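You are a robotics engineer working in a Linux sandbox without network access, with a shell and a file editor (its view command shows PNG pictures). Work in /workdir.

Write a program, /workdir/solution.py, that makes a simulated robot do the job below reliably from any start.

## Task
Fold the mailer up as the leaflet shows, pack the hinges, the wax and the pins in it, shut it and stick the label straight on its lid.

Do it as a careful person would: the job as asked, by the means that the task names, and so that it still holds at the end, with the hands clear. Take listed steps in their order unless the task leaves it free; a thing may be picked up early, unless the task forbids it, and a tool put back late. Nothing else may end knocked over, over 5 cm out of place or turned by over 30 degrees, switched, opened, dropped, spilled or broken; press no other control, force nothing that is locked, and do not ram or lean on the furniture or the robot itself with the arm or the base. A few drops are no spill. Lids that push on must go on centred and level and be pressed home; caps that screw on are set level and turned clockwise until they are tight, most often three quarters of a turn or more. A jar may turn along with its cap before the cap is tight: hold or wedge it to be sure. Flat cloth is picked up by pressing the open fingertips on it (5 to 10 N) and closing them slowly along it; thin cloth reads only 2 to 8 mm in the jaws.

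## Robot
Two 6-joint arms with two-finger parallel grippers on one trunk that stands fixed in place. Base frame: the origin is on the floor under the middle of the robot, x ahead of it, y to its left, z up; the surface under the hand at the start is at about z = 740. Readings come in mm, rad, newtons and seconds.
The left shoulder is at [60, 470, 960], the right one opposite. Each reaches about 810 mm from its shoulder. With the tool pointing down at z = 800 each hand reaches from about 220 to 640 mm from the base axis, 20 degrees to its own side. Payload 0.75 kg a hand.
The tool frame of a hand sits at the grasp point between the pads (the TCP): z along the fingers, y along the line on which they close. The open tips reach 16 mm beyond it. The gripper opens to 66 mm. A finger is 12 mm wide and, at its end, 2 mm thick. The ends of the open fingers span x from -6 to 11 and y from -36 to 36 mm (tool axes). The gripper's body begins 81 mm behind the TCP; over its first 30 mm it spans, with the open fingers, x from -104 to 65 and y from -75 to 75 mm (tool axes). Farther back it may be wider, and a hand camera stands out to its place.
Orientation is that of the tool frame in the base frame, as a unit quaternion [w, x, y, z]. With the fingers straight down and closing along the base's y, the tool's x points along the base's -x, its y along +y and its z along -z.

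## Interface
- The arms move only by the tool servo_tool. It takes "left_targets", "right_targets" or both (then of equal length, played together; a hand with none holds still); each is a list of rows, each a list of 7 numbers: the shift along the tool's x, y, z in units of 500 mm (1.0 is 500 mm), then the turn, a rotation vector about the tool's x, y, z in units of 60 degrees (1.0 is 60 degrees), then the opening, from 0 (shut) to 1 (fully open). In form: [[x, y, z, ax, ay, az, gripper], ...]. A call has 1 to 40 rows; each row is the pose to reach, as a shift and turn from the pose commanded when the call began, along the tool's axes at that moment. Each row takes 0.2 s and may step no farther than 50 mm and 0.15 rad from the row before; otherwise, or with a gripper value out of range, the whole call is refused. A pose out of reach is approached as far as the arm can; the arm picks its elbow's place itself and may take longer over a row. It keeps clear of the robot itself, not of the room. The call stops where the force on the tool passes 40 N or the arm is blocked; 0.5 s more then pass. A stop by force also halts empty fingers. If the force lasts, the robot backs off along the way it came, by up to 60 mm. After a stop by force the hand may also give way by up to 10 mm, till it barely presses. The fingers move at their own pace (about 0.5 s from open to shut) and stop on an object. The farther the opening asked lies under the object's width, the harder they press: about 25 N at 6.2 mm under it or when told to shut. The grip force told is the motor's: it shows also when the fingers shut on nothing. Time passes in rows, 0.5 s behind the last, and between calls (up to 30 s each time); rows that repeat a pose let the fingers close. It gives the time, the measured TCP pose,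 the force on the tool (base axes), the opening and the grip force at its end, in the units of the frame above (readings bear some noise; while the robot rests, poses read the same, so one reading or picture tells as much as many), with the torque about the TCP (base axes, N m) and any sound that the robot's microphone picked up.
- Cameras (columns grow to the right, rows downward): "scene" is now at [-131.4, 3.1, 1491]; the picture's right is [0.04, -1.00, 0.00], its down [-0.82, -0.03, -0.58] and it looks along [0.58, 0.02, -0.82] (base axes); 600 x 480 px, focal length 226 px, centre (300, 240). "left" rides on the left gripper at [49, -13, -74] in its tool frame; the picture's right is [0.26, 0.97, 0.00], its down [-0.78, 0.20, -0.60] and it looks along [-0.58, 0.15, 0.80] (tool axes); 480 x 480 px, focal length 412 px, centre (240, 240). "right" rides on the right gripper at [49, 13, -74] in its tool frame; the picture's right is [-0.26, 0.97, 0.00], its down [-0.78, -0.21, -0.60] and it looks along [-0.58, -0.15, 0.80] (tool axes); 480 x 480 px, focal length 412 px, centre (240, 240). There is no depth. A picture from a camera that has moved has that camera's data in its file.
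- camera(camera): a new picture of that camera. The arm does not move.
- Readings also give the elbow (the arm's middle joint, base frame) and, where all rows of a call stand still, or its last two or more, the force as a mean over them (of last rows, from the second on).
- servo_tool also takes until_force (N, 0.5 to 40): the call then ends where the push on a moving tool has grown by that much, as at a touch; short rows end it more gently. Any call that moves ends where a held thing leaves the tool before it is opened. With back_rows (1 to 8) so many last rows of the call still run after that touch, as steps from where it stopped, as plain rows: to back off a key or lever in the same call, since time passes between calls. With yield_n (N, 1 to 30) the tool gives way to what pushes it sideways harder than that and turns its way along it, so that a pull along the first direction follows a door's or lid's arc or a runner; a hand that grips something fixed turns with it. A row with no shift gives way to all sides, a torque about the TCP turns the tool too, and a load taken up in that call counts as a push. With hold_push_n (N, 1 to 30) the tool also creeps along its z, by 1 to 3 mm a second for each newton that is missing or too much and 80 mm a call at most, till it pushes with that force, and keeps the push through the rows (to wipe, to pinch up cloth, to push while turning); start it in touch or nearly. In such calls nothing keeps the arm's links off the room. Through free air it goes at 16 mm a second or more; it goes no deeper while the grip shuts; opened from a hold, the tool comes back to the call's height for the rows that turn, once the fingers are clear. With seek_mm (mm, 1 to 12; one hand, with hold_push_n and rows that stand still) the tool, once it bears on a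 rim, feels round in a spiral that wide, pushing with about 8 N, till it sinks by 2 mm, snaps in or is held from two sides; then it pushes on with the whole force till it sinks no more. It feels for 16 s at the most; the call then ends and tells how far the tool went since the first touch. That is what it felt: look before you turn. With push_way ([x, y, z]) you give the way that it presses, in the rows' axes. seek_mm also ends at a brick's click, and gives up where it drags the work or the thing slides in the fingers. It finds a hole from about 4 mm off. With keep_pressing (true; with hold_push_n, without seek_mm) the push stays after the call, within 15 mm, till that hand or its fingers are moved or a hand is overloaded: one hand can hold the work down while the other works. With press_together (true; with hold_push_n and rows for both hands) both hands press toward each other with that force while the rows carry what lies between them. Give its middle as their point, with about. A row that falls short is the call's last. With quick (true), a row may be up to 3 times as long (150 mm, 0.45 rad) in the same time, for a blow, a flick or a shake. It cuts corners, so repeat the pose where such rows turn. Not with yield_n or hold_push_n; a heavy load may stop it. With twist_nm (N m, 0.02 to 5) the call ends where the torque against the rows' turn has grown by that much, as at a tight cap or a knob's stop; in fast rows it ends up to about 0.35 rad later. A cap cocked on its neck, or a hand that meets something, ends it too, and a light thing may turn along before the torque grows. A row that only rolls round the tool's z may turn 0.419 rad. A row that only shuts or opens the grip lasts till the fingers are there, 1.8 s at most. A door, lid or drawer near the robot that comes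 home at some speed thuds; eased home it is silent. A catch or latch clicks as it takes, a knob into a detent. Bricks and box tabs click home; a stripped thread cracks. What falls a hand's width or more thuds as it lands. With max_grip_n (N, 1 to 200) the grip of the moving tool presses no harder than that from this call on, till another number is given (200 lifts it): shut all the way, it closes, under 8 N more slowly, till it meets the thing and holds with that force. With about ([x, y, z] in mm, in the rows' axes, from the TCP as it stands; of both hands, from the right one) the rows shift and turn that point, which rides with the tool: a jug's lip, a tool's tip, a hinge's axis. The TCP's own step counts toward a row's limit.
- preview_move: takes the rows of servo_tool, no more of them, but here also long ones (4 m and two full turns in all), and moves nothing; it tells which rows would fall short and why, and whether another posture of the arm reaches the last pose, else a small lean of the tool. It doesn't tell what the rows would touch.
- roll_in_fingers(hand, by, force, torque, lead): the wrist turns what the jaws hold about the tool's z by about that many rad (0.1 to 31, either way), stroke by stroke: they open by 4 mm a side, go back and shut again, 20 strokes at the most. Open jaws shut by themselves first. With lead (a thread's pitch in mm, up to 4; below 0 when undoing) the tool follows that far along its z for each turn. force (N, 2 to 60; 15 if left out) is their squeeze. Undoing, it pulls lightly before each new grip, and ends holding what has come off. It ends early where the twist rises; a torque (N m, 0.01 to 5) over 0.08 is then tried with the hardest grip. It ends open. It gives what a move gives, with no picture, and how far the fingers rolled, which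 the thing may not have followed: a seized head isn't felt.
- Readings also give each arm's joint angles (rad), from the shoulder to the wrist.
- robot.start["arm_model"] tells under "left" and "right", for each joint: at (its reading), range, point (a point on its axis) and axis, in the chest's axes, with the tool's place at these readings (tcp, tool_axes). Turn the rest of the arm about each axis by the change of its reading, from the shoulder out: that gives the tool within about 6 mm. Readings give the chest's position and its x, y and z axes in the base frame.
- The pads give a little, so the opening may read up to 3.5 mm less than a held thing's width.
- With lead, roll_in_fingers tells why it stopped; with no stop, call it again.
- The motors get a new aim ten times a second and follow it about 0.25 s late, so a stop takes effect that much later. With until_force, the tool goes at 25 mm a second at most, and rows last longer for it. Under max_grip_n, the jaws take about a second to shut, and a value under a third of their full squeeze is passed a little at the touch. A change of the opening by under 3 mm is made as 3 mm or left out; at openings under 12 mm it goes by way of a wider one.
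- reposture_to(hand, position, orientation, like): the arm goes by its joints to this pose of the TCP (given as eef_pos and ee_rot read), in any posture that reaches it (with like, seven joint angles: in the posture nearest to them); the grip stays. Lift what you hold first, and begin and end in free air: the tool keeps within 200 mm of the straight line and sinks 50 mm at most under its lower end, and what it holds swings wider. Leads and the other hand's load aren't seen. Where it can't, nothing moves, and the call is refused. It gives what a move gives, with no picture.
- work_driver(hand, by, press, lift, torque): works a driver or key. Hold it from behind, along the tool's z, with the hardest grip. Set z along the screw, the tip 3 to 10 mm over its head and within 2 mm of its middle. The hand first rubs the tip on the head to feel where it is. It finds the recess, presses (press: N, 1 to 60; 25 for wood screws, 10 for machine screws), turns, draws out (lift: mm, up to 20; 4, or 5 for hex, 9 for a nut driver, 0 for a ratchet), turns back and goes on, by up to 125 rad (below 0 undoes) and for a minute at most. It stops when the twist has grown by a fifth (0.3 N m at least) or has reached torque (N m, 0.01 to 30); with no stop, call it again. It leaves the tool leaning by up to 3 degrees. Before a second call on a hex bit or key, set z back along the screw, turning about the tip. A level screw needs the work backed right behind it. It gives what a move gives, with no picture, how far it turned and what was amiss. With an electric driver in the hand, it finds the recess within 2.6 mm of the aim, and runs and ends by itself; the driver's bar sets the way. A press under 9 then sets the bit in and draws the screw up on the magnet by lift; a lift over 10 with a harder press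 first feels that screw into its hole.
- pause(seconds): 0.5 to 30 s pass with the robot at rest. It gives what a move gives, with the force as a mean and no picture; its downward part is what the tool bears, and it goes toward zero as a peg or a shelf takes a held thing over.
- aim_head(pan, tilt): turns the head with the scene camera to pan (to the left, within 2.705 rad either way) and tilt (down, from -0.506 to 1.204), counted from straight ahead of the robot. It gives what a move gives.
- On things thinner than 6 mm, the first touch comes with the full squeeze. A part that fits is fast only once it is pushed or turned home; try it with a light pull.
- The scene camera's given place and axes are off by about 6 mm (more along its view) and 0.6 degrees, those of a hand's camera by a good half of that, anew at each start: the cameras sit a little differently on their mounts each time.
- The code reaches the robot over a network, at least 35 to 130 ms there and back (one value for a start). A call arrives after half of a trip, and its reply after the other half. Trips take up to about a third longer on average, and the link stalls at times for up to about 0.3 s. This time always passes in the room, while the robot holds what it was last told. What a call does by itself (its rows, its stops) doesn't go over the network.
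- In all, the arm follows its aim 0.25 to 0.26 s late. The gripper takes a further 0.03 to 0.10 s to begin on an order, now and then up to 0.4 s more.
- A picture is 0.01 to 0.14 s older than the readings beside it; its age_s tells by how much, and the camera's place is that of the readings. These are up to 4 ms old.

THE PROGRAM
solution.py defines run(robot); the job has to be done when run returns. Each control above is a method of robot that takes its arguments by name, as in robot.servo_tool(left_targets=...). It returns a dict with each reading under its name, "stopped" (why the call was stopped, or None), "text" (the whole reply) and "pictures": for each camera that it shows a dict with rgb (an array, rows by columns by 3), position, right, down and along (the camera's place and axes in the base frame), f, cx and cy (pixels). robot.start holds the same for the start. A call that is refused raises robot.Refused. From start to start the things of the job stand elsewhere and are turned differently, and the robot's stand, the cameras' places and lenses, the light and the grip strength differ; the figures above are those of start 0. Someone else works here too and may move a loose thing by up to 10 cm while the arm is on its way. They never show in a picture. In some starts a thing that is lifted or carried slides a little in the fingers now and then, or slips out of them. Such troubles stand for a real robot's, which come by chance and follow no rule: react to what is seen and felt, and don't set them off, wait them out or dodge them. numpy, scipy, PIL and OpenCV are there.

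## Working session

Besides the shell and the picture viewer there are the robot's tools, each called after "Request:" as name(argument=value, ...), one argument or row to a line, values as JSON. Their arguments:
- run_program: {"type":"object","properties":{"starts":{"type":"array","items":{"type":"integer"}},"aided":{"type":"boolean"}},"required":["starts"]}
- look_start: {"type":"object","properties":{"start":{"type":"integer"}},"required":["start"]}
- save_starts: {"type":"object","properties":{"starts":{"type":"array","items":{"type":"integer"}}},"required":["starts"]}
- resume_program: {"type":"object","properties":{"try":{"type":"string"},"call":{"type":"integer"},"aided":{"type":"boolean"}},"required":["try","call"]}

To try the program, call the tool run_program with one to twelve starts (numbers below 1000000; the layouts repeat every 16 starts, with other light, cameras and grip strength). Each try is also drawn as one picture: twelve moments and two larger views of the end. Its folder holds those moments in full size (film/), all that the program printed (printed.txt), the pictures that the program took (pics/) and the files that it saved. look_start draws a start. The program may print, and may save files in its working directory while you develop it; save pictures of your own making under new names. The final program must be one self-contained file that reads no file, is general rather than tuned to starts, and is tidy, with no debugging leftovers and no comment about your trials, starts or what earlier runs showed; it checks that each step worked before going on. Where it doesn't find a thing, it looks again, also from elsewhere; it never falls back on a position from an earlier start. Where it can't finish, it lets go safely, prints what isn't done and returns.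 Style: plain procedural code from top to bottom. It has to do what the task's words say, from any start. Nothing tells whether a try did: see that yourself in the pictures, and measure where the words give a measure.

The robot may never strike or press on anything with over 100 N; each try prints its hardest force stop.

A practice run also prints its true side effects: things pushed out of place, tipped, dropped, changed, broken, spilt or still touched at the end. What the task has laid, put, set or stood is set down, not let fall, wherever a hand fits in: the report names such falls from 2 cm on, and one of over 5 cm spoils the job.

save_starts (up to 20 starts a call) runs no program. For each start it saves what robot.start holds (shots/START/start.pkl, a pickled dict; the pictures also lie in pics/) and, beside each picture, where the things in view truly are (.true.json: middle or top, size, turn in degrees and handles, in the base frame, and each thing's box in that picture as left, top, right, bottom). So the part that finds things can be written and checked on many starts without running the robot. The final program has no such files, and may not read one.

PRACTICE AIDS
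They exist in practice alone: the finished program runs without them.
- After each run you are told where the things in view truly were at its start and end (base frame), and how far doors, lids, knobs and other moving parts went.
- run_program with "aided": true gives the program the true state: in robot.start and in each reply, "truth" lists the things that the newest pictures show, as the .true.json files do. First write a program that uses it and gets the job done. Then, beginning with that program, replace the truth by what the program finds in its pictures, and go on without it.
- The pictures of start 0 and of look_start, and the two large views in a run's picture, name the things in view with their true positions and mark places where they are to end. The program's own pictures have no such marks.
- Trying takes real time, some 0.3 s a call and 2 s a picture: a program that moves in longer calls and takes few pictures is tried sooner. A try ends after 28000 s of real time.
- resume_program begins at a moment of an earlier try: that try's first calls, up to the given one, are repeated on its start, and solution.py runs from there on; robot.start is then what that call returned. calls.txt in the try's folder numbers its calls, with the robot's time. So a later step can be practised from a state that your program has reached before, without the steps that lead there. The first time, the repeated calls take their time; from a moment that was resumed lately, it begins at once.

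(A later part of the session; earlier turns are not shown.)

```bash
cd /workdir; cat dev/p1_kin.py dev/p2_move.py dev/p3_model.py
```

```text
import numpy as np
import cv2
from scipy.ndimage import map_coordinates
from scipy.optimize import least_squares
from scipy.spatial.transform import Rotation as Rot

HANDS = ('left', 'right')
SIDE = {'left': 1, 'right': -1}
TABLE = 740.0
UP = np.array([0.0, 0.0, 1.0])
DOWN = np.diag([-1.0, 1.0, -1.0])
JOINTS = [0, 1, 3, 4, 5, 6]
STIFFNESS = np.array([50.0, 265.0, 227.0, 14.0, 40.0, 10.0])
TIP = np.array([2.0, 0.0, 16.0])
BODY = np.array([(x, y, z) for xs, ys, zs in (((-18, 25), (-76, 76), (-100, -76)), ((62,), (-25, 25), (-92, -74)), ((-108,), (-28, 28), (-138, -98)), ((-25, 29), (-58, 58), (-48,)))
                 for x in xs for y in ys for z in zs], float)
S = {}


class Failed(Exception):
    pass


class Bumped(Exception):
    pass


def unit(v):
    v = np.asarray(v, float)
    return v / np.linalg.norm(v)


def expm(v):
    return cv2.Rodrigues(np.asarray(v, float))[0]


def logm(R):
    return Rot.from_matrix(R).as_rotvec()


def turn(axis, degrees):
    return expm(unit(axis) * np.radians(degrees))


def rot_y(a):
    c, s, R = np.cos(a), np.sin(a), np.zeros(np.shape(a) + (3, 3))
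    R[..., 1, 1], R[..., 0, 0], R[..., 2, 2], R[..., 0, 2], R[..., 2, 0] = 1, c, c, s, -s
    return R


def rot_z(a):
    c, s, R = np.cos(a), np.sin(a), np.zeros(np.shape(a) + (3, 3))
    R[..., 2, 2], R[..., 0, 0], R[..., 1, 1], R[..., 1, 0], R[..., 0, 1] = 1, c, c, s, -s
    return R


def wrap(a, period=2 * np.pi):
    return (a + period / 2) % period - period / 2


def frame(z, x_hint):
    z = unit(z)
    x = unit(np.asarray(x_hint, float) - z * np.dot(x_hint, z))
    return np.array([x, np.cross(z, x), z]).T


def shoulder(h):
    return np.array([60.0, 470.0 * SIDE[h], 960.0])


def fk(h, q):
    s = -SIDE[h]
    upper = rot_z(s * q[0]) @ rot_y(q[1])
    fore = upper @ rot_y(q[2])
    R = fore @ rot_z(s * q[3]) @ rot_y(q[4]) @ rot_z(s * q[5])
    return shoulder(h) + upper @ [59.55, 0, 300] + 300 * fore[:, 2] + 200 * R[:, 2], R


def ik(h, p, R, like=None):
    """Joint angles for one pose or an array of poses; with like, the solution nearest to those angles."""
    s = -SIDE[h]
    x, y, z = np.moveaxis(p - 200 * R[..., 2] - shoulder(h), -1, 0)
    upper, crank = np.hypot(59.55, 300), np.arctan2(59.55, 300)
    bend = np.arccos(np.clip((x * x + y * y + z * z - upper ** 2 - 300 ** 2) / (600 * upper), -1, 1))
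    waist = np.arctan2(y, x)
    lean = np.arctan2(np.hypot(x, y), z) - np.arctan2(300 * np.sin(bend), upper + 300 * np.cos(bend)) - crank
    W = (rot_z(waist) @ rot_y(lean + bend + crank)).swapaxes(-1, -2) @ R
    a, b, c = np.arctan2(W[..., 1, 2], W[..., 0, 2]), np.arccos(np.clip(W[..., 2, 2], -1, 1)), np.arctan2(W[..., 2, 1], -W[..., 2, 0])
    q = np.stack([s * waist, lean, bend + crank, s * a, b, s * c], -1)
    if like is None:
        return q
    both = [q, q * [1, 1, 1, 1, -1, 1] + [0, 0, 0, np.pi, 0, np.pi]]
    return min((like + wrap(x - like) for x in both), key=lambda x: np.abs(x - like).sum())


def true_fk(h, q, cal=None):
    """The tool's real pose at these joint readings; cal holds joint zeros, shoulder and camera mount errors."""
    cal = S['cal'][h] if cal is None else cal
    p, R = fk(h, q + cal[:6])
    B = expm(cal[9:12])
    return B @ (p - shoulder(h)) + shoulder(h) + cal[6:9], B @ R


def true_ik(h, p, R, like=None):
    cal = S['cal'][h]
    B = expm(cal[9:12])
    near = None if like is None else like + cal[:6]
    return ik(h, B.T @ (p - shoulder(h) - cal[6:9]) + shoulder(h), B.T @ R, near) - cal[:6]


def read_pose(reply, h):
    w, x, y, z = reply[h + '_ee_rot']
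    return np.array(reply[h + '_eef_pos'], float), Rot.from_quat([x, y, z, w]).as_matrix()


def joints(h, reply=None):
    reply = S['reply'] if reply is None else reply
    return ik(h, *read_pose(reply, h), np.array(reply[h + '_joint angles'])[JOINTS])


def where(h, point=TIP):
    p, R = true_fk(h, joints(h))
    return p + R @ point


def jacobian(h, q, point=np.zeros(3)):
    """How a point of the tool moves (mm) and the tool turns for each joint's radian."""
    s = -SIDE[h]
    upper = rot_z(s * q[0]) @ rot_y(q[1])
    fore = upper @ rot_y(q[2])
    rolled = fore @ rot_z(s * q[3])
    p, R = fk(h, q)
    elbow, wrist = shoulder(h) + upper @ [59.55, 0, 300], p - 200 * R[:, 2]
    axes = np.array([s * UP, upper[:, 1], upper[:, 1], s * fore[:, 2], rolled[:, 1], s * R[:, 2]])
    pivots = np.array([shoulder(h), shoulder(h), elbow, wrist, wrist, wrist])
    return np.vstack([np.cross(axes, p + R @ point - pivots).T, axes.T])


def begin(robot):
    S.update(robot=robot, reply=robot.start, cal={'scene': np.zeros(6)}, places=[], clicks=0, unsure=set(), dice=np.random.default_rng(1), sent={}, aim={}, grip={}, push={}, way={}, sag={}, lag={}, mount={})
    for h in HANDS:
        p, R = read_pose(robot.start, h)
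        pic = robot.start['pictures'][h]
        S['cal'][h] = np.zeros(18)
        S['sent'][h] = (p, R)
        S['aim'][h] = joints(h)
        S['grip'][h] = 1.0
        S['push'][h] = np.zeros(3)
        S['way'][h] = np.zeros(6)
        S['sag'][h] = np.radians([0, 0.35, -0.05, 0, 0.1, 0])
        S['lag'][h] = np.radians([0.1, 0.8, 0.5, 0.15, 0.28, 0.15])
        S['mount'][h] = (R.T @ (pic['position'] - p), R.T @ pic_axes(pic))


def call(tool, **arguments):
    """Uses one of the robot's controls, keeps its readings, and counts the clicks that were heard."""
    S['reply'] = getattr(S['robot'], tool)(**arguments)
    S['clicks'] += S['reply']['text'].count('click')
    return S['reply']


def pic_axes(pic):
    return Rot.from_matrix(np.array([pic['right'], pic['down'], pic['along']]).T).as_matrix()


def aimed(h):
    return true_fk(h, S['aim'][h])


def at(point, R, tool_point=TIP, grip=None, push=(0, 0, 0)):
    """A way point: a point of the tool at a point of the room, pushing there with a force (N)."""
    return np.asarray(point, float) - R @ tool_point, R, grip, np.asarray(push, float), tool_point


def trace(h, points, step, after=None):
    """Rows of joint angles, opening and extra deflection along straight lines through the way points."""
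    q, grip, push = after[:3] if after else (S['aim'][h], S['grip'][h], S['push'][h])
    p, R = true_fk(h, q)
    rows = []
    for p1, R1, grip1, push1, tool_point in points:
        spin = logm(R.T @ R1)
        a, b = p + R @ tool_point, p1 + R1 @ tool_point
        n = int(np.ceil(max(1, np.linalg.norm(b - a) / step, np.linalg.norm(spin) / min(0.11, step / 120), np.linalg.norm(push1 - push) / 4)))
        grip = grip if grip1 is None else grip1
        for t in np.arange(1, n + 1) / n:
            Rt, force = R @ expm(spin * t), push + (push1 - push) * t
            q = true_ik(h, a + (b - a) * t - Rt @ tool_point, Rt, q)
            rows.append((q, grip, force, jacobian(h, q, tool_point)[:3].T @ force / 1000 / STIFFNESS))
        p, R, push = p1, R1, push1
    return rows


def lead(h, rows):
    """Poses to command for the rows, leading each joint by the lag that its friction causes."""
    (p0, R0), q0, way, steps = S['sent'][h], S['aim'][h], S['way'][h], []
    for (q, grip, force, deflection), (next_q, *_) in zip(rows, rows[1:] + rows[-1:]):
        way = np.clip(way + ((next_q - q0) / np.radians(0.02) if force.any() else (q - q0) / np.radians(0.06)), -1, 1)
        p, R = fk(h, q + way * S['lag'][h] - S['sag'][h] + deflection)
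        spin = logm(R0.T @ R)
        n = int(max(np.linalg.norm(p - p0) / 48, np.linalg.norm(spin) / 0.145)) + 1
        steps += [(p0 + (p - p0) * t, R0 @ expm(spin * t), float(grip)) for t in np.arange(1, n + 1) / n]
        p0, R0, q0 = p, R, q
    S['aim'][h], S['way'][h], S['grip'][h], S['push'][h] = q, way, grip, force
    return steps


def play(rows, **options):
    """Sends each hand its rows, spread over the same time. Tells whether all were played."""
    steps = {h: lead(h, rows[h]) for h in rows}
    count = max(map(len, steps.values()))
    for first in range(0, count, 40):
        targets = {}
        for h in steps:
            (p0, R0), part = S['sent'][h], [steps[h][k * len(steps[h]) // count] for k in range(first, min(first + 40, count))]
            targets[h + '_targets'] = [[*map(float, R0.T @ (p - p0) / 500), *map(float, logm(R0.T @ R) / np.radians(60)), grip] for p, R, grip in part]
            S['sent'][h] = part[-1][:2]
        reply = call('servo_tool', **targets, **options)
        if reply['stopped'] or 'short by' in reply['text']:
            return halted(rows, reply)
    return True


def halted(moving, reply):
    """After a stop the hands' commands are their measured poses. A touch that was asked for is no bump."""
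    print('STOP', reply['stopped'], [x for x in reply['text'].split('\n') if 'short' in x])
    for h in HANDS if reply['stopped'] else moving:
        if h in moving or h in reply['stopped']:
            S['sent'][h], S['aim'][h], S['push'][h] = read_pose(reply, h), joints(h), np.zeros(3)
        S['unsure'].add(h)
    if 'limit' in (reply['stopped'] or '') or 'blocked' in (reply['stopped'] or ''):
        raise Bumped(reply['stopped'])
    return False


def together(points, step=9):
    return play({h: trace(h, points[h], step) for h in points})


def move(h, *points, step=25, **options):
    return play({h: trace(h, points, step)}, **options)


def settle(h, tolerance=0.8, tries=3):
    """In free air: steers the joints on to their aim."""
    goal, sag = S['aim'][h], S['sag'][h]
    for k in range(tries):
        q = joints(h)
        if np.linalg.norm(fk(h, goal)[0] - fk(h, q)[0]) < tolerance:
            break
        short = np.sign(goal - q) == np.sign(S['way'][h])
        S['sag'][h] = S['sag'][h] + np.clip(q - goal, -0.02, 0.02) * short
        S['aim'][h] = q
        play({h: [(goal, S['grip'][h], np.zeros(3), np.zeros(6))]})
    S['sag'][h] = sag


def jaws(h, width, force=200):
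    """Only opens or shuts the grip, and gives the opening that it comes to."""
    S['grip'][h] = width / 66
    return call('servo_tool', **{h + '_targets': [[0, 0, 0, 0, 0, 0, width / 66]]}, max_grip_n=force)[h + '_gripper_width']


def wait(seconds):
    call('pause', seconds=seconds)


def travel(h, *points, height=None, step=25, **options):
    """Rises till the hand is over all that is near, crosses by turning the joints, and comes down through the way points."""
    height = TABLE + (max(rims(S['box'])[0][:, 2].max() - TABLE + 25, 110) if height is None else height)

    def lifted(p, R):
        return p + UP * max(height - (p + np.vstack([BODY, TIP]) @ R.T)[:, 2].min(), 0), R

    p0, R0 = lifted(*aimed(h))
    rows = trace(h, [at(p0, R0, np.zeros(3))], 30)
    q0, q1 = rows[-1][0], true_ik(h, *lifted(*points[0][:2]))
    n = int(np.ceil(max(1, np.abs(q1 - q0) @ [14, 12, 10, 8, 8, 7.5] * 0.75, np.abs(q1 - q0).max() * 9)))
    grip = S['grip'][h] if points[0][2] is None else points[0][2]
    for t in np.arange(1, n + 1) / n:
        q = q0 + (q1 - q0) * t
        rows.append((true_ik(h, *lifted(*true_fk(h, q)), q), grip, np.zeros(3), np.zeros(6)))
    return play({h: rows + trace(h, points, step, rows[-1])}, **options)


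def park(h):
    home = at([230, 480 * SIDE[h], 1060], DOWN, grip=1)
    if np.linalg.norm(aimed(h)[0] - home[0]) > 25:
        travel(h, home)
    if h in S['unsure']:
        S['unsure'].remove(h)
        print('sync', h, np.degrees(joints(h) - S['aim'][h]))
        p, R = S['sent'][h] = fk(h, S['aim'][h])
        call('reposture_to', hand=h, position=p.tolist(), orientation=np.roll(Rot.from_matrix(R).as_quat(), 1).tolist(), like=np.insert(S['aim'][h], 2, 0).tolist())
        print('sync', h, np.degrees(joints(h) - S['aim'][h]))


# Panels of the blank: parent, a point of the crease (u, v), the way away from the crease, and the panel's length.
PANELS = {'front': ('floor', (0, -54), (0, -1), 55), 'back': ('floor', (0, 54), (0, 1), 55),
          'lid': ('back', (0, 109), (0, 1), 104.5), 'tuck': ('lid', (0, 213.5), (0, 1), 48.5)}
for end, sign in (('-', -1), ('+', 1)):
    PANELS.update({'front ear' + end: ('front', (95 * sign, -75), (sign, 0), 48), 'back ear' + end: ('back', (95 * sign, 75), (sign, 0), 48),
                   'outer' + end: ('floor', (98 * sign, 0), (sign, 0), 55), 'top' + end: ('outer' + end, (153 * sign, 0), (sign, 0), 7),
                   'inner' + end: ('top' + end, (160 * sign, 0), (sign, 0), 52), 'wing' + end: ('lid', (87 * sign, 173), (sign, 0), 46)})


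def placed(panel, box=None):
    """Turn and shift that take a panel's points from the flat layout (u, v, w over the card's middle) to the room."""
    box = S['box'] if box is None else box
    if panel == 'floor':
        return rot_z(box['yaw']), np.array([box['x'], box['y'], TABLE + 1.5])
    parent, point, way, _ = PANELS[panel]
    R, p = placed(parent, box)
    fold, point = expm(np.radians(box[panel]) * np.array([way[1], -way[0], 0])), np.array([*point, 0.0])
    return R @ fold, p + R @ (point - fold @ point)


def spot(panel, u, v, w=0.0, box=None):
    R, p = placed(panel, box)
    return p + R @ [u, v, w]


def crease(panel, along=0.0, box=None):
    """A point of the crease, the way out over the unfolded panel, the parent's normal and the axis of folding."""
    parent, point, way, _ = PANELS[panel]
    R, p = placed(parent, box)
    out, axis = R @ [*way, 0.0], R @ [way[1], -way[0], 0.0]
    return p + R @ [*point, 0.0] + along * axis, out, R[:, 2], axis


def both_halves(half):
    return half + [(-u, v) for u, v in half[::-1] if u]


SHAPES = {'floor': both_halves([(98, -54), (98, 54)]), 'front': both_halves([(0, -97), (8, -100), (12, -109), (95, -109), (95, -54)]),
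          'back': both_halves([(95, 54), (95, 109)]), 'lid': both_halves([(87, 109), (87, 213.5)]),
          'tuck': both_halves([(83, 213.5), (83, 240), (80, 251), (72, 259), (61, 262)])}
for end, sign in (('-', -1), ('+', 1)):
    EAR = [(95, 56), (143, 58), (143, 90), (120, 104), (95, 106)]
    for name, shape in (('back ear', EAR), ('front ear', [(u, -v) for u, v in EAR]), ('outer', [(98, -54), (153, -54), (153, 54), (98, 54)]),
                        ('top', [(153, -51), (160, -51), (160, 51), (153, 51)]),
                        ('inner', [(160, -51), (212, -48), (212, -39), (214, -38), (214, -18), (212, -17), (212, 17), (214, 18), (214, 38), (212, 39), (212, 48), (160, 51)]),
                        ('wing', [(87, 110), (100, 114), (112, 124), (124, 140), (133, 156), (133, 191), (87, 206)])):
        SHAPES[name + end] = [(u * sign, v) for u, v in shape]


def rim_points(shape, step=4.0):
    """Points along the longer edges of a shape, and the edges' directions there."""
    points, ways = [], []
    for a, b in zip(np.array(shape, float), np.roll(shape, -1, 0)):
        length = np.linalg.norm(b - a)
        for t in np.linspace(2.5, length - 2.5, int(length / step)) if length > 8 else []:
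            points.append([*(a + (b - a) * t / length), 0])
            ways.append([*((b - a) / length), 0])
    return np.array(points), np.array(ways)


RIMS = {panel: rim_points(shape) for panel, shape in SHAPES.items()}
RIM_OWNER = np.concatenate([[panel] * len(RIMS[panel][0]) for panel in RIMS])


def rims(box):
    """All rim points of the mailer in the room, with their edges' directions and their panels' normals."""
    poses = {panel: placed(panel, box) for panel in RIMS}
    return (np.vstack([RIMS[k][0] @ R.T + p for k, (R, p) in poses.items()]), np.vstack([RIMS[k][1] @ R.T for k, (R, p) in poses.items()]),
            np.vstack([np.tile(R[:, 2], (len(RIMS[k][0]), 1)) for k, (R, p) in poses.items()]))


def at_origin(box):
    return dict(box, x=0.0, y=0.0, yaw=0.0)
```

```bash
cd /workdir; cat dev/p4_see.py dev/p5_plan.py dev/p7_look.py
```

```text
PRIOR = {h: np.r_[np.radians([1, 0.7, 0.7, 3, 2, 4]), 5, 5, 3, np.radians([0.5] * 3), 2.5, 2.5, 4, np.radians([0.35] * 3)] for h in HANDS}
PRIOR['scene'] = np.r_[7, 7, 7, np.radians([0.6] * 3)]


def camera_pose(view, cal):
    if view['name'] == 'scene':
        return view['given'][0] + cal[:3], expm(cal[3:]) @ view['given'][1]
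    p, R = true_fk(view['name'], view['joints'], cal)
    offset, axes = S['mount'][view['name']]
    return p + R @ (offset + cal[12:15]), R @ expm(cal[15:]) @ axes


def look(name):
    pic = S['robot'].camera(camera=name)['pictures'][name]
    rgb = cv2.GaussianBlur(np.asarray(pic['rgb'], np.float32), (0, 0), 0.7) + 4
    view = dict(name=name, rgb=rgb, red=np.log(rgb[..., 0] / rgb[..., 1]), light=rgb.mean(2), f=pic['f'], centre=np.array([pic['cx'], pic['cy']]) - 0.5,
                given=(np.array(pic['position']), pic_axes(pic)), joints=joints(name) if name in HANDS else None)
    view['eye'], view['axes'] = camera_pose(view, S['cal'][name])
    return view


def project(view, points):
    x = (points - view['eye']) @ view['axes']
    return x[..., :2] / np.maximum(x[..., 2:], 10) * view['f'] + view['centre']


def sample(image, pixels, outside=np.nan):
    return map_coordinates(image, [pixels[..., 1], pixels[..., 0]], order=1, cval=outside)


def seen_from(view, box):
    """The same view with its camera given in the mailer's own frame."""
    M = rot_z(box['yaw'])
    return dict(view, eye=M.T @ (view['eye'] - [box['x'], box['y'], 0]), axes=M.T @ view['axes'])


def card_mask(view, box):
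    mask = np.zeros(view['red'].shape, np.uint8)
    for panel, shape in SHAPES.items():
        R, p = placed(panel, box)
        for w in (-1.5, 0, 1.5):
            corners = project(view, np.c_[shape, np.full(len(shape), w)] @ R.T + p)
            cv2.fillPoly(mask, [np.round(np.clip(corners, -3000, 3000) * 16).astype(np.int32)], 1, shift=4)
    return mask


def silhouette(view, box):
    """Rim points that should stand out against the table: their numbers, the face that each is on, and the way out in the picture."""
    P, T, N = rims(box)
    x = project(view, P)
    t = project(view, P + T) - x
    n = t[:, ::-1] * [-1, 1] / (np.linalg.norm(t, axis=1, keepdims=True) + 1e-9)
    index, n = np.tile(np.arange(len(P)), 2), np.vstack([n, -n])
    face = 1.5 * np.sign(((project(view, P + N) - x)[index] * n).sum(1))[:, None]
    x = project(view, P[index] + face * N[index])
    mask = card_mask(view, box).astype(np.float32)
    free = sum(sample(mask, x + d * n, 1) for d in (2, 4)) < 0.1
    return index[free], face[free], n[free]


def find_edges(view, x, n, reach):
    """Along each way out, the place within reach where brown card gives way to the green table."""
    steps = np.arange(-reach - 4, reach + 4.1, 0.5)
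    line = x[:, None] + n[:, None] * steps[:, None]
    red, light = sample(view['red'], line), sample(view['light'], line)
    drop = red[:, 6:-10] - red[:, 10:-6]
    inside, outside = red[:, :-16], red[:, 16:]
    likely = (inside - outside > 0.2) & (inside > -0.02) & (inside < 0.42) & (outside < 0) & (np.minimum(light[:, :-16], light[:, 16:]) > 50)
    drop = np.where(likely, drop, 0)
    return x + n * steps[8 + drop.argmax(1)][:, None], drop.max(1) > 0.06


def fit_view(view, box, reaches, loose=()):
    """Moves the camera round the mailer, and turns the loose panels, till the outline lies on the picture's edges."""
    near, shape = seen_from(view, box), at_origin(box)
    for reach in reaches:
        index, face, n = silhouette(near, shape)
        P, _, N = rims(shape)
        target, found = find_edges(near, project(near, P[index] + face * N[index]), n, reach)
        if found.sum() < 30:
            return None

        def changed(a):
            return (dict(near, eye=near['eye'] + a[:3], axes=expm(a[3:6] / 300) @ near['axes']),
                    dict(shape, **{panel: shape[panel] + da for panel, da in zip(loose, a[6:])}))

        def misses(a):
            moved, bent = changed(a)
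            points, _, normals = rims(bent) if loose else (P, None, N)
            return np.r_[((project(moved, points[index] + face * normals[index]) - target) * n).sum(1)[found], a[:6] * 0.02, a[6:] * 0.2]

        fit = least_squares(misses, np.zeros(6 + len(loose)), loss='cauchy', f_scale=max(reach / 5, 0.7), max_nfev=12)
        near, shape = changed(fit.x)
    good = (np.abs(fit.fun[:found.sum()]) < 1.5).sum()
    spread = np.linalg.inv(fit.jac.T @ fit.jac + 1e-6 * np.eye(len(fit.x)))
    return dict(name=view['name'], joints=view['joints'], given=view['given'], eye=near['eye'], axes=near['axes'], good=good, share=good / len(index),
                weight=np.linalg.cholesky(np.linalg.inv(spread[:6, :6])).T / 5, angles={k: (shape[k], spread[6 + i, 6 + i] ** 0.5) for i, k in enumerate(loose)})


def disagreement(fit, cal, pose):
    eye, axes = camera_pose(fit, cal)
    M = rot_z(pose[2])
    return fit['weight'] @ np.r_[M.T @ (eye - [pose[0], pose[1], 0]) - fit['eye'], logm(M.T @ axes @ fit['axes'].T) * 300]


def adjust(learn):
    """Finds the mailer's place from the views of it; with learn, also the errors of arms and cameras from all views so far."""
    places, names = S['places'] if learn else S['places'][-1:], list(PRIOR) if learn else []
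    cuts = np.cumsum([len(PRIOR[name]) for name in names], dtype=int)

    def unpack(x):
        *errors, poses = np.split(x, cuts)
        return dict(S['cal'], **{name: e * PRIOR[name] for name, e in zip(names, errors)}), poses.reshape(-1, 3) / [1, 1, 100], errors

    def misses(x):
        cal, poses, errors = unpack(x)
        return np.concatenate([disagreement(fit, cal[fit['name']], pose) for place, pose in zip(places, poses) for fit in place['fits']] + errors)

    start = np.concatenate([S['cal'][name] / PRIOR[name] for name in names] + [place['pose'] * [1, 1, 100] for place in places])
    result = least_squares(misses, start, loss='soft_l1', max_nfev=15)
    S['cal'], poses, _ = unpack(result.x)
    for place, pose in zip(places, poses):
        place['pose'] = pose
    S['box'].update(x=poses[-1][0], y=poses[-1][1], yaw=poses[-1][2])
    return np.sqrt(np.mean(result.fun ** 2))


def new_place():
    S['places'] = [place for place in S['places'] if place['fits']] + [dict(pose=np.array([S['box'][k] for k in ('x', 'y', 'yaw')]), fits=[])]


CELL = 4.0
MAP_X, MAP_Y = np.meshgrid(np.arange(0, 1000, CELL), np.arange(-640, 840, CELL), indexing='ij')


def cells(points):
    """Column and row in the map of the table for points of the room."""
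    return (np.asarray(points)[..., 1::-1] - [MAP_Y[0, 0], MAP_X[0, 0]]) / CELL


def from_above(view, image, height=0.0):
    pixels = project(view, np.dstack([MAP_X, MAP_Y, np.full(MAP_X.shape, TABLE + height)])).astype(np.float32)
    return cv2.remap(image, pixels[..., 0], pixels[..., 1], cv2.INTER_LINEAR)


def tints(view):
    """Redness and blueness of each pixel, counted from the table's own green."""
    tint = np.log(view['rgb'][..., ::2] / view['rgb'][..., 1:2])
    above = from_above(view, tint)[(np.abs(MAP_X - 480) < 150) & (np.abs(MAP_Y - 130) < 450) & (from_above(view, view['light']) > 70)]
    green = above[above[:, 0] < -0.08]
    return np.moveaxis(tint - (np.median(green, 0) if len(green) > 50 else [-0.23, -0.05]), -1, 0)


def table_and_card(view):
    """Maps of where the bare table and where brown card are seen."""
    red, blue, light = (from_above(view, image) for image in (*tints(view), view['light']))
    return (np.abs(red) < 0.1) & (np.abs(blue) < 0.12) & (light > 50), (red > 0.18) & (red < 0.55) & (blue < -0.04) & (blue > -0.4) & (light > 50)


def disk(radius):
    return cv2.getStructuringElement(cv2.MORPH_ELLIPSE, (2 * radius + 1, 2 * radius + 1))


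def map_things(view):
    """The table's near edge, and a map of how high the things round the mailer stand: small boxes, the dark label feeder, tall things."""
    table, card = table_and_card(view)
    mailer = cv2.dilate(shadow(view, S['box']), disk(2)) > 0
    S['edge'] = MAP_X[np.argmax((table[:, 110:280].mean(1) > 0.3) & (MAP_X[:, 0] > 170)), 0]
    things = cv2.morphologyEx((~table & ~mailer & (MAP_X > S['edge'] + 15)).astype(np.uint8), cv2.MORPH_OPEN, disk(2))
    count, blobs, stats, _ = cv2.connectedComponentsWithStats(things)
    light, heights = from_above(view, view['light']), np.zeros(count, np.float32)
    for k in range(1, count):
        area, dark = stats[k, 4] * CELL ** 2, np.mean(light[blobs == k] < 0.6 * np.median(light[table]))
        heights[k] = 0 if area < 900 else 76 if 12000 < area < 60000 and dark > 0.45 else 26 if area < 25000 else 300
    beside = (MAP_Y > 600) & (MAP_X < 640) & (heights[blobs] > 100)
    S['heights'] = cv2.dilate(heights[blobs] * ~beside, disk(2))


def shadow(view, box):
    """The map of the table that the mailer hides from the camera."""
    mask, eye = np.zeros(MAP_X.shape, np.uint8), view['eye']
    for panel, shape in SHAPES.items():
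        R, p = placed(panel, box)
        rays = np.c_[shape, np.zeros(len(shape))] @ R.T + p - eye
        cv2.fillPoly(mask, [np.round(cells(eye + rays * (TABLE - eye[2]) / np.minimum(rays[:, 2:], -30)) * 16).astype(np.int32)], 1, shift=4)
    return mask


def spot_mailer(view, turns, within=130):
    """The place and turn, among those given, at which the mailer's outline covers most card and least table."""
    table, card = table_and_card(view)
    picture, best = card.astype(np.float32) - table, (-np.inf,)
    for yaw in turns:
        box = dict(S['box'], yaw=yaw)
        stamp = shadow(view, box).astype(np.float32)
        stamp = 2 * stamp - cv2.dilate(stamp, np.ones((9, 9)))
        x, y, w, h = cv2.boundingRect((stamp != 0).astype(np.uint8))
        scores = cv2.matchTemplate(picture, stamp[y:y + h, x:x + w], cv2.TM_CCORR)
        row, column = (np.indices(scores.shape) - [[[y]], [[x]]]) * CELL
        k = np.unravel_index(np.where(np.hypot(row, column) < within, scores, -np.inf).argmax(), scores.shape)
        best = max(best, (scores[k] / np.abs(stamp).sum(), box['x'] + row[k], box['y'] + column[k], yaw))
    return best


def lean(azimuth, elevation, roll, tilt=0.0):
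    """The tool with its body toward an azimuth, at an elevation; roll 0 has the camera on top; tilt tips it toward the mailer's front."""
    back, e = rot_z(np.radians(azimuth))[:, 0], np.radians(elevation)
    return turn([1, 0, 0], tilt) @ frame(-np.cos(e) * back - np.sin(e) * UP, np.cos(e) * UP - np.sin(e) * back) @ rot_z(np.radians(roll))


def room(points, box=None):
    """Way points given in the mailer's frame (from the middle of its floor's card), as way points of the room."""
    M, origin = placed('floor', box)
    return [(origin + M @ p, M @ R, grip, M @ push, tool_point) for p, R, grip, push, tool_point in points]


def height_at(points, heights):
    column, row = np.moveaxis(np.round(cells(points)).astype(int), -1, 0)
    return heights[np.clip(row, 0, heights.shape[0] - 1), np.clip(column, 0, heights.shape[1] - 1)]


def strain(h, p, R, load=0.0, heights=True):
    """For runs of poses (along the last axis): how near they come to the arm's limits. Under 1 they are in easy reach and clear of things."""
    q = ik(h, p, R) - S['cal'][h][:6]
    wrist = p - 200 * R[..., 2] - shoulder(h)
    over = [(np.hypot(wrist[..., 0], wrist[..., 1]) - 500) / (80 + 0.25 * np.minimum(wrist[..., 2] + 15, 0)), (np.linalg.norm(wrist, axis=-1) - 530) / 60,
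            (q[..., 2] - 2.3) / 0.5, (np.abs(q[..., 3]) - 1.5) / 1.2, (q[..., 4] - 1.6) / 0.45, (0.8 - q[..., 4]) / 0.55, (np.abs(q[..., 5]) - 2.2) / 0.65]
    over.append(load * np.abs(np.cross(wrist, R[..., 2])[..., 2]) / np.hypot(wrist[..., 0], wrist[..., 1]) / 8)
    body = p[..., None, :] + np.vstack([BODY, TIP]) @ R.swapaxes(-1, -2)
    things = height_at(body, S['heights'])
    things = things * (heights | (things > 40))
    hits = ((things > 0) & (body[..., 2] < TABLE + things + 8)) | ((body[..., 0] < 200) & (body[..., 2] < 858))
    worst = np.maximum(np.max(over, 0), 9 * hits.any(-1)).max(-1)
    return np.maximum(worst, 9 * (np.abs(np.diff(q, axis=-2)) > 2.5).any((-1, -2)))


def strain_at(h, points, places):
    """The strain of way points in the mailer's frame, with the mailer at each of the places (x, y, yaw)."""
    M, origin = rot_z(places[:, 2])[:, None], np.c_[places[:, :2], np.full(len(places), TABLE + 1.5)][:, None]
    p, R = np.array([point[0] for point in points]), np.array([point[1] for point in points])
    return strain(h, origin + (M @ p[..., None])[..., 0], M @ R, np.array([20.0 * (point[3][2] < -15) for point in points]))


def here():
    return np.array([[S['box'][k] for k in ('x', 'y', 'yaw')]])


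def other(h):
    return HANDS[h == 'left']


def best_ways(job, places):
    """A job lists, for the working hand and then for the helping one, the ways it could go. Gives, for each working hand, the strains of all ways."""
    wrists = [np.mean([p - 200 * R[:, 2] for way in ways for p, R, *_ in way], 0) for ways in job]
    apart = (rot_z(places[:, 2]) @ (wrists[0] - wrists[-1]))[:, 1]
    return {h: [np.array([strain_at(hand, way, places) for way in ways]) + 9 * (apart * SIDE[h] < -90) for hand, ways in zip((h, other(h)), job)] for h in HANDS}


def job_strain(job, places):
    return np.min([np.max([part.min(0) for part in parts], 0) for parts in best_ways(job, places).values()], 0)


def choose(job):
    """The working hand and the easiest way for each hand, with the mailer where it is."""
    table = best_ways(job, here())
    h = min(HANDS, key=lambda hand: max(part.min() for part in table[hand]))
    return [h] + [ways[part.argmin()] for ways, part in zip(job, table[h])]


GRID = np.stack(np.meshgrid(np.arange(245, 530, 15.0), np.arange(-105, 316, 15.0), np.radians(np.arange(-180, 180, 7.5)), indexing='ij'), -1)


def crowding(places):
    """For the mailer at each place: 0 where it is free, 1 where it would nudge a small box, more where it may not go."""
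    points = rims(at_origin(S['box']))[0][::5]
    points = points @ rot_z(places[:, 2]).swapaxes(1, 2) + np.c_[places[:, :2], np.zeros(len(places))][:, None]
    things = height_at(points, S['heights'])
    things = np.where(points[..., 2] < TABLE + things + 8, things, 0).max(1)
    floor_edge = places[:, 0] - 98 * np.abs(np.cos(places[:, 2])) - 54 * np.abs(np.sin(places[:, 2]))
    return np.where((things > 40) | (points[..., 0] < np.where(points[..., 2] > TABLE + 60, 210, 140)).any(1) | (floor_edge < S['edge'] + 10), 100, things > 0)


def route(jobs):
    """A way over the table to a place where the first job, and if it can be the next ones too, can be done with ease."""
    places = GRID.reshape(-1, 3)
    toll = 1 + 12 * crowding(places).reshape(GRID.shape[:3])
    gap = GRID - here()[0]
    cost = np.where(np.hypot(np.hypot(gap[..., 0], gap[..., 1]) / 15, wrap(gap[..., 2]) / np.radians(7.5)) < 1.3, 0, np.inf)
    steps = [step for step in np.ndindex(3, 3, 3) if step != (1, 1, 1)]
    for _ in range(60):
        padded = np.pad(np.pad(cost, ((1, 1), (1, 1), (0, 0)), constant_values=np.inf), ((0, 0), (0, 0), (1, 1)), 'wrap')
        options = [padded[i:, j:, k:][:cost.shape[0], :cost.shape[1], :cost.shape[2]] + toll * np.linalg.norm([i - 1, j - 1, k - 1]) for i, j, k in steps]
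        cost = np.minimum(cost, np.min(options, 0))
    came = np.argmin(options, 0)
    open_places = np.flatnonzero((toll.ravel() < 100) & (cost.ravel() < 1000))
    first = job_strain(jobs[0], places[open_places])
    open_places, first = open_places[first < 1], first[first < 1]
    if not len(first):
        raise Failed('there is no free place on the table for the next step')
    score, going = cost.ravel()[open_places] * 0.5 + 10 * (toll.ravel()[open_places] > 1) + 40 * first ** 2, np.ones(len(first), bool)
    for job in jobs[1:]:
        going &= job_strain(job, places[open_places]) < 0.8
        score -= 10 * going
    node, path = np.array(np.unravel_index(open_places[score.argmin()], cost.shape)), []
    while not path or cost[last] > 0:
        last = tuple(node)
        path.insert(0, GRID[last])
        node = (node + steps[came[last]] - 1) % cost.shape


def viewpoints(h, targets, distances, lowest):
    """Reachable poses of a hand, clear of everything, from which its camera looks at one of the targets; with their joint angles."""
    draw, (offset, axes) = S['dice'].uniform, S['mount'][h]
    R = np.array([lean(draw(-180, 180), draw(48, 90), draw(-180, 180)) for _ in range(1500)])
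    along = R @ axes[:, 2]
    p = np.array(targets)[S['dice'].integers(len(targets), size=len(R))] - along * draw(*distances, (len(R), 1)) - R @ offset
    body = p[:, None] + np.vstack([BODY, TIP]) @ R.swapaxes(1, 2)
    card = rims(S['box'])[0][::4]
    clear = np.linalg.norm(body[:, ::3, None] - card, axis=-1).min((1, 2)) > 55
    good = clear & (along[:, 2] < -np.sin(np.radians(lowest))) & (strain(h, p[:, None], R[:, None]) < 0.75) & (body[..., 2].min(1) > TABLE + 95) & (p[:, 1] * SIDE[h] > -170)
    return p[good], R[good], ik(h, p[good], R[good])


def look_from(h, p, R):
    travel(h, at(p, R, np.zeros(3), 1), height=None)
    return look(h)


def calibrate(h, count):
    """Looks at the flat blank from many postures, and learns from that where the hand and its camera really are."""
    p, R, q = viewpoints(h, [spot('floor', u, v) for u in (-60, 0, 60) for v in (-20, 50, 120)], (230, 300), 48)
    if len(p) < count:
        raise Failed('the %s hand cannot get a good look at the mailer' % h)
    weighted, chosen = q * [2, 2, 2, 1.2, 1.5, 0.6], [int(np.argmin(R[:, 2] @ S['mount'][h][1][:, 2]))]
    while len(chosen) < count:
        chosen.append(int(np.linalg.norm(weighted[:, None] - weighted[chosen], axis=-1).min(1).argmax()))
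    k, known = chosen[0], sum(fit['name'] == h for place in S['places'] for fit in place['fits'])
    while chosen:
        k = min(chosen, key=lambda i: np.abs(q[i] - q[k]).max())
        chosen.remove(k)
        view = look_from(h, p[k], R[k])
        box = S['box'] if known > 2 else dict(S['box'], **dict(zip(('x', 'y', 'yaw'), spot_mailer(view, S['box']['yaw'] + np.radians(np.arange(-12, 13, 3)))[1:])))
        fit = fit_view(view, box, (25, 15, 8, 4, 3, 3))
        print(h, 'view', fit and (fit['good'], round(fit['share'], 2)))
        if fit and fit['good'] > 60 and fit['share'] > 0.5:
            S['places'][-1]['fits'].append(fit)
            known += 1
            if known in (1, 2, 4, 7) or not chosen:
                adjust(True)
    print('cal', adjust(True), np.degrees(S['cal'][h][:6]), S['cal'][h][6:9], S['cal'][h][12:15])


def locate(h=None):
    """Finds the mailer anew: roughly in the scene camera, then closely by a hand's camera from two sides."""
    box = S['box']
    h = h or HANDS[int(box['y'] < 0)]
    park(other(h))
    p, R, q = viewpoints(h, [spot('floor', 0, -10)], (270, 380), 58)
    new_place()
    cost = np.abs(q - S['aim'][h]).max(1)
    for _ in range(4):
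        k = cost.argmin()
        cost += 4 * np.exp(-(np.linalg.norm(p - p[k], axis=1) / 90) ** 2)
        view = look_from(h, p[k], R[k])
        if not S['places'][-1]['fits']:
            score, box['x'], box['y'], box['yaw'] = spot_mailer(view, box['yaw'] + np.radians(np.arange(-24, 25, 3)))
        sync()
        fit = fit_view(view, box, (14, 8, 4, 3, 3))
        if fit and fit['good'] > 50 and fit['share'] > 0.4:
            S['places'][-1]['fits'].append(fit)
            rms = adjust(False)
            b = true_box(); print('seen', np.array([box['x'] - b['x'], box['y'] - b['y'], np.degrees(wrap(box['yaw'] - b['yaw']))]), fit['good'], round(fit['share'], 2), round(rms, 2))
            if len(S['places'][-1]['fits']) == 2:
                return
    raise Failed('the mailer cannot be seen well enough')
```

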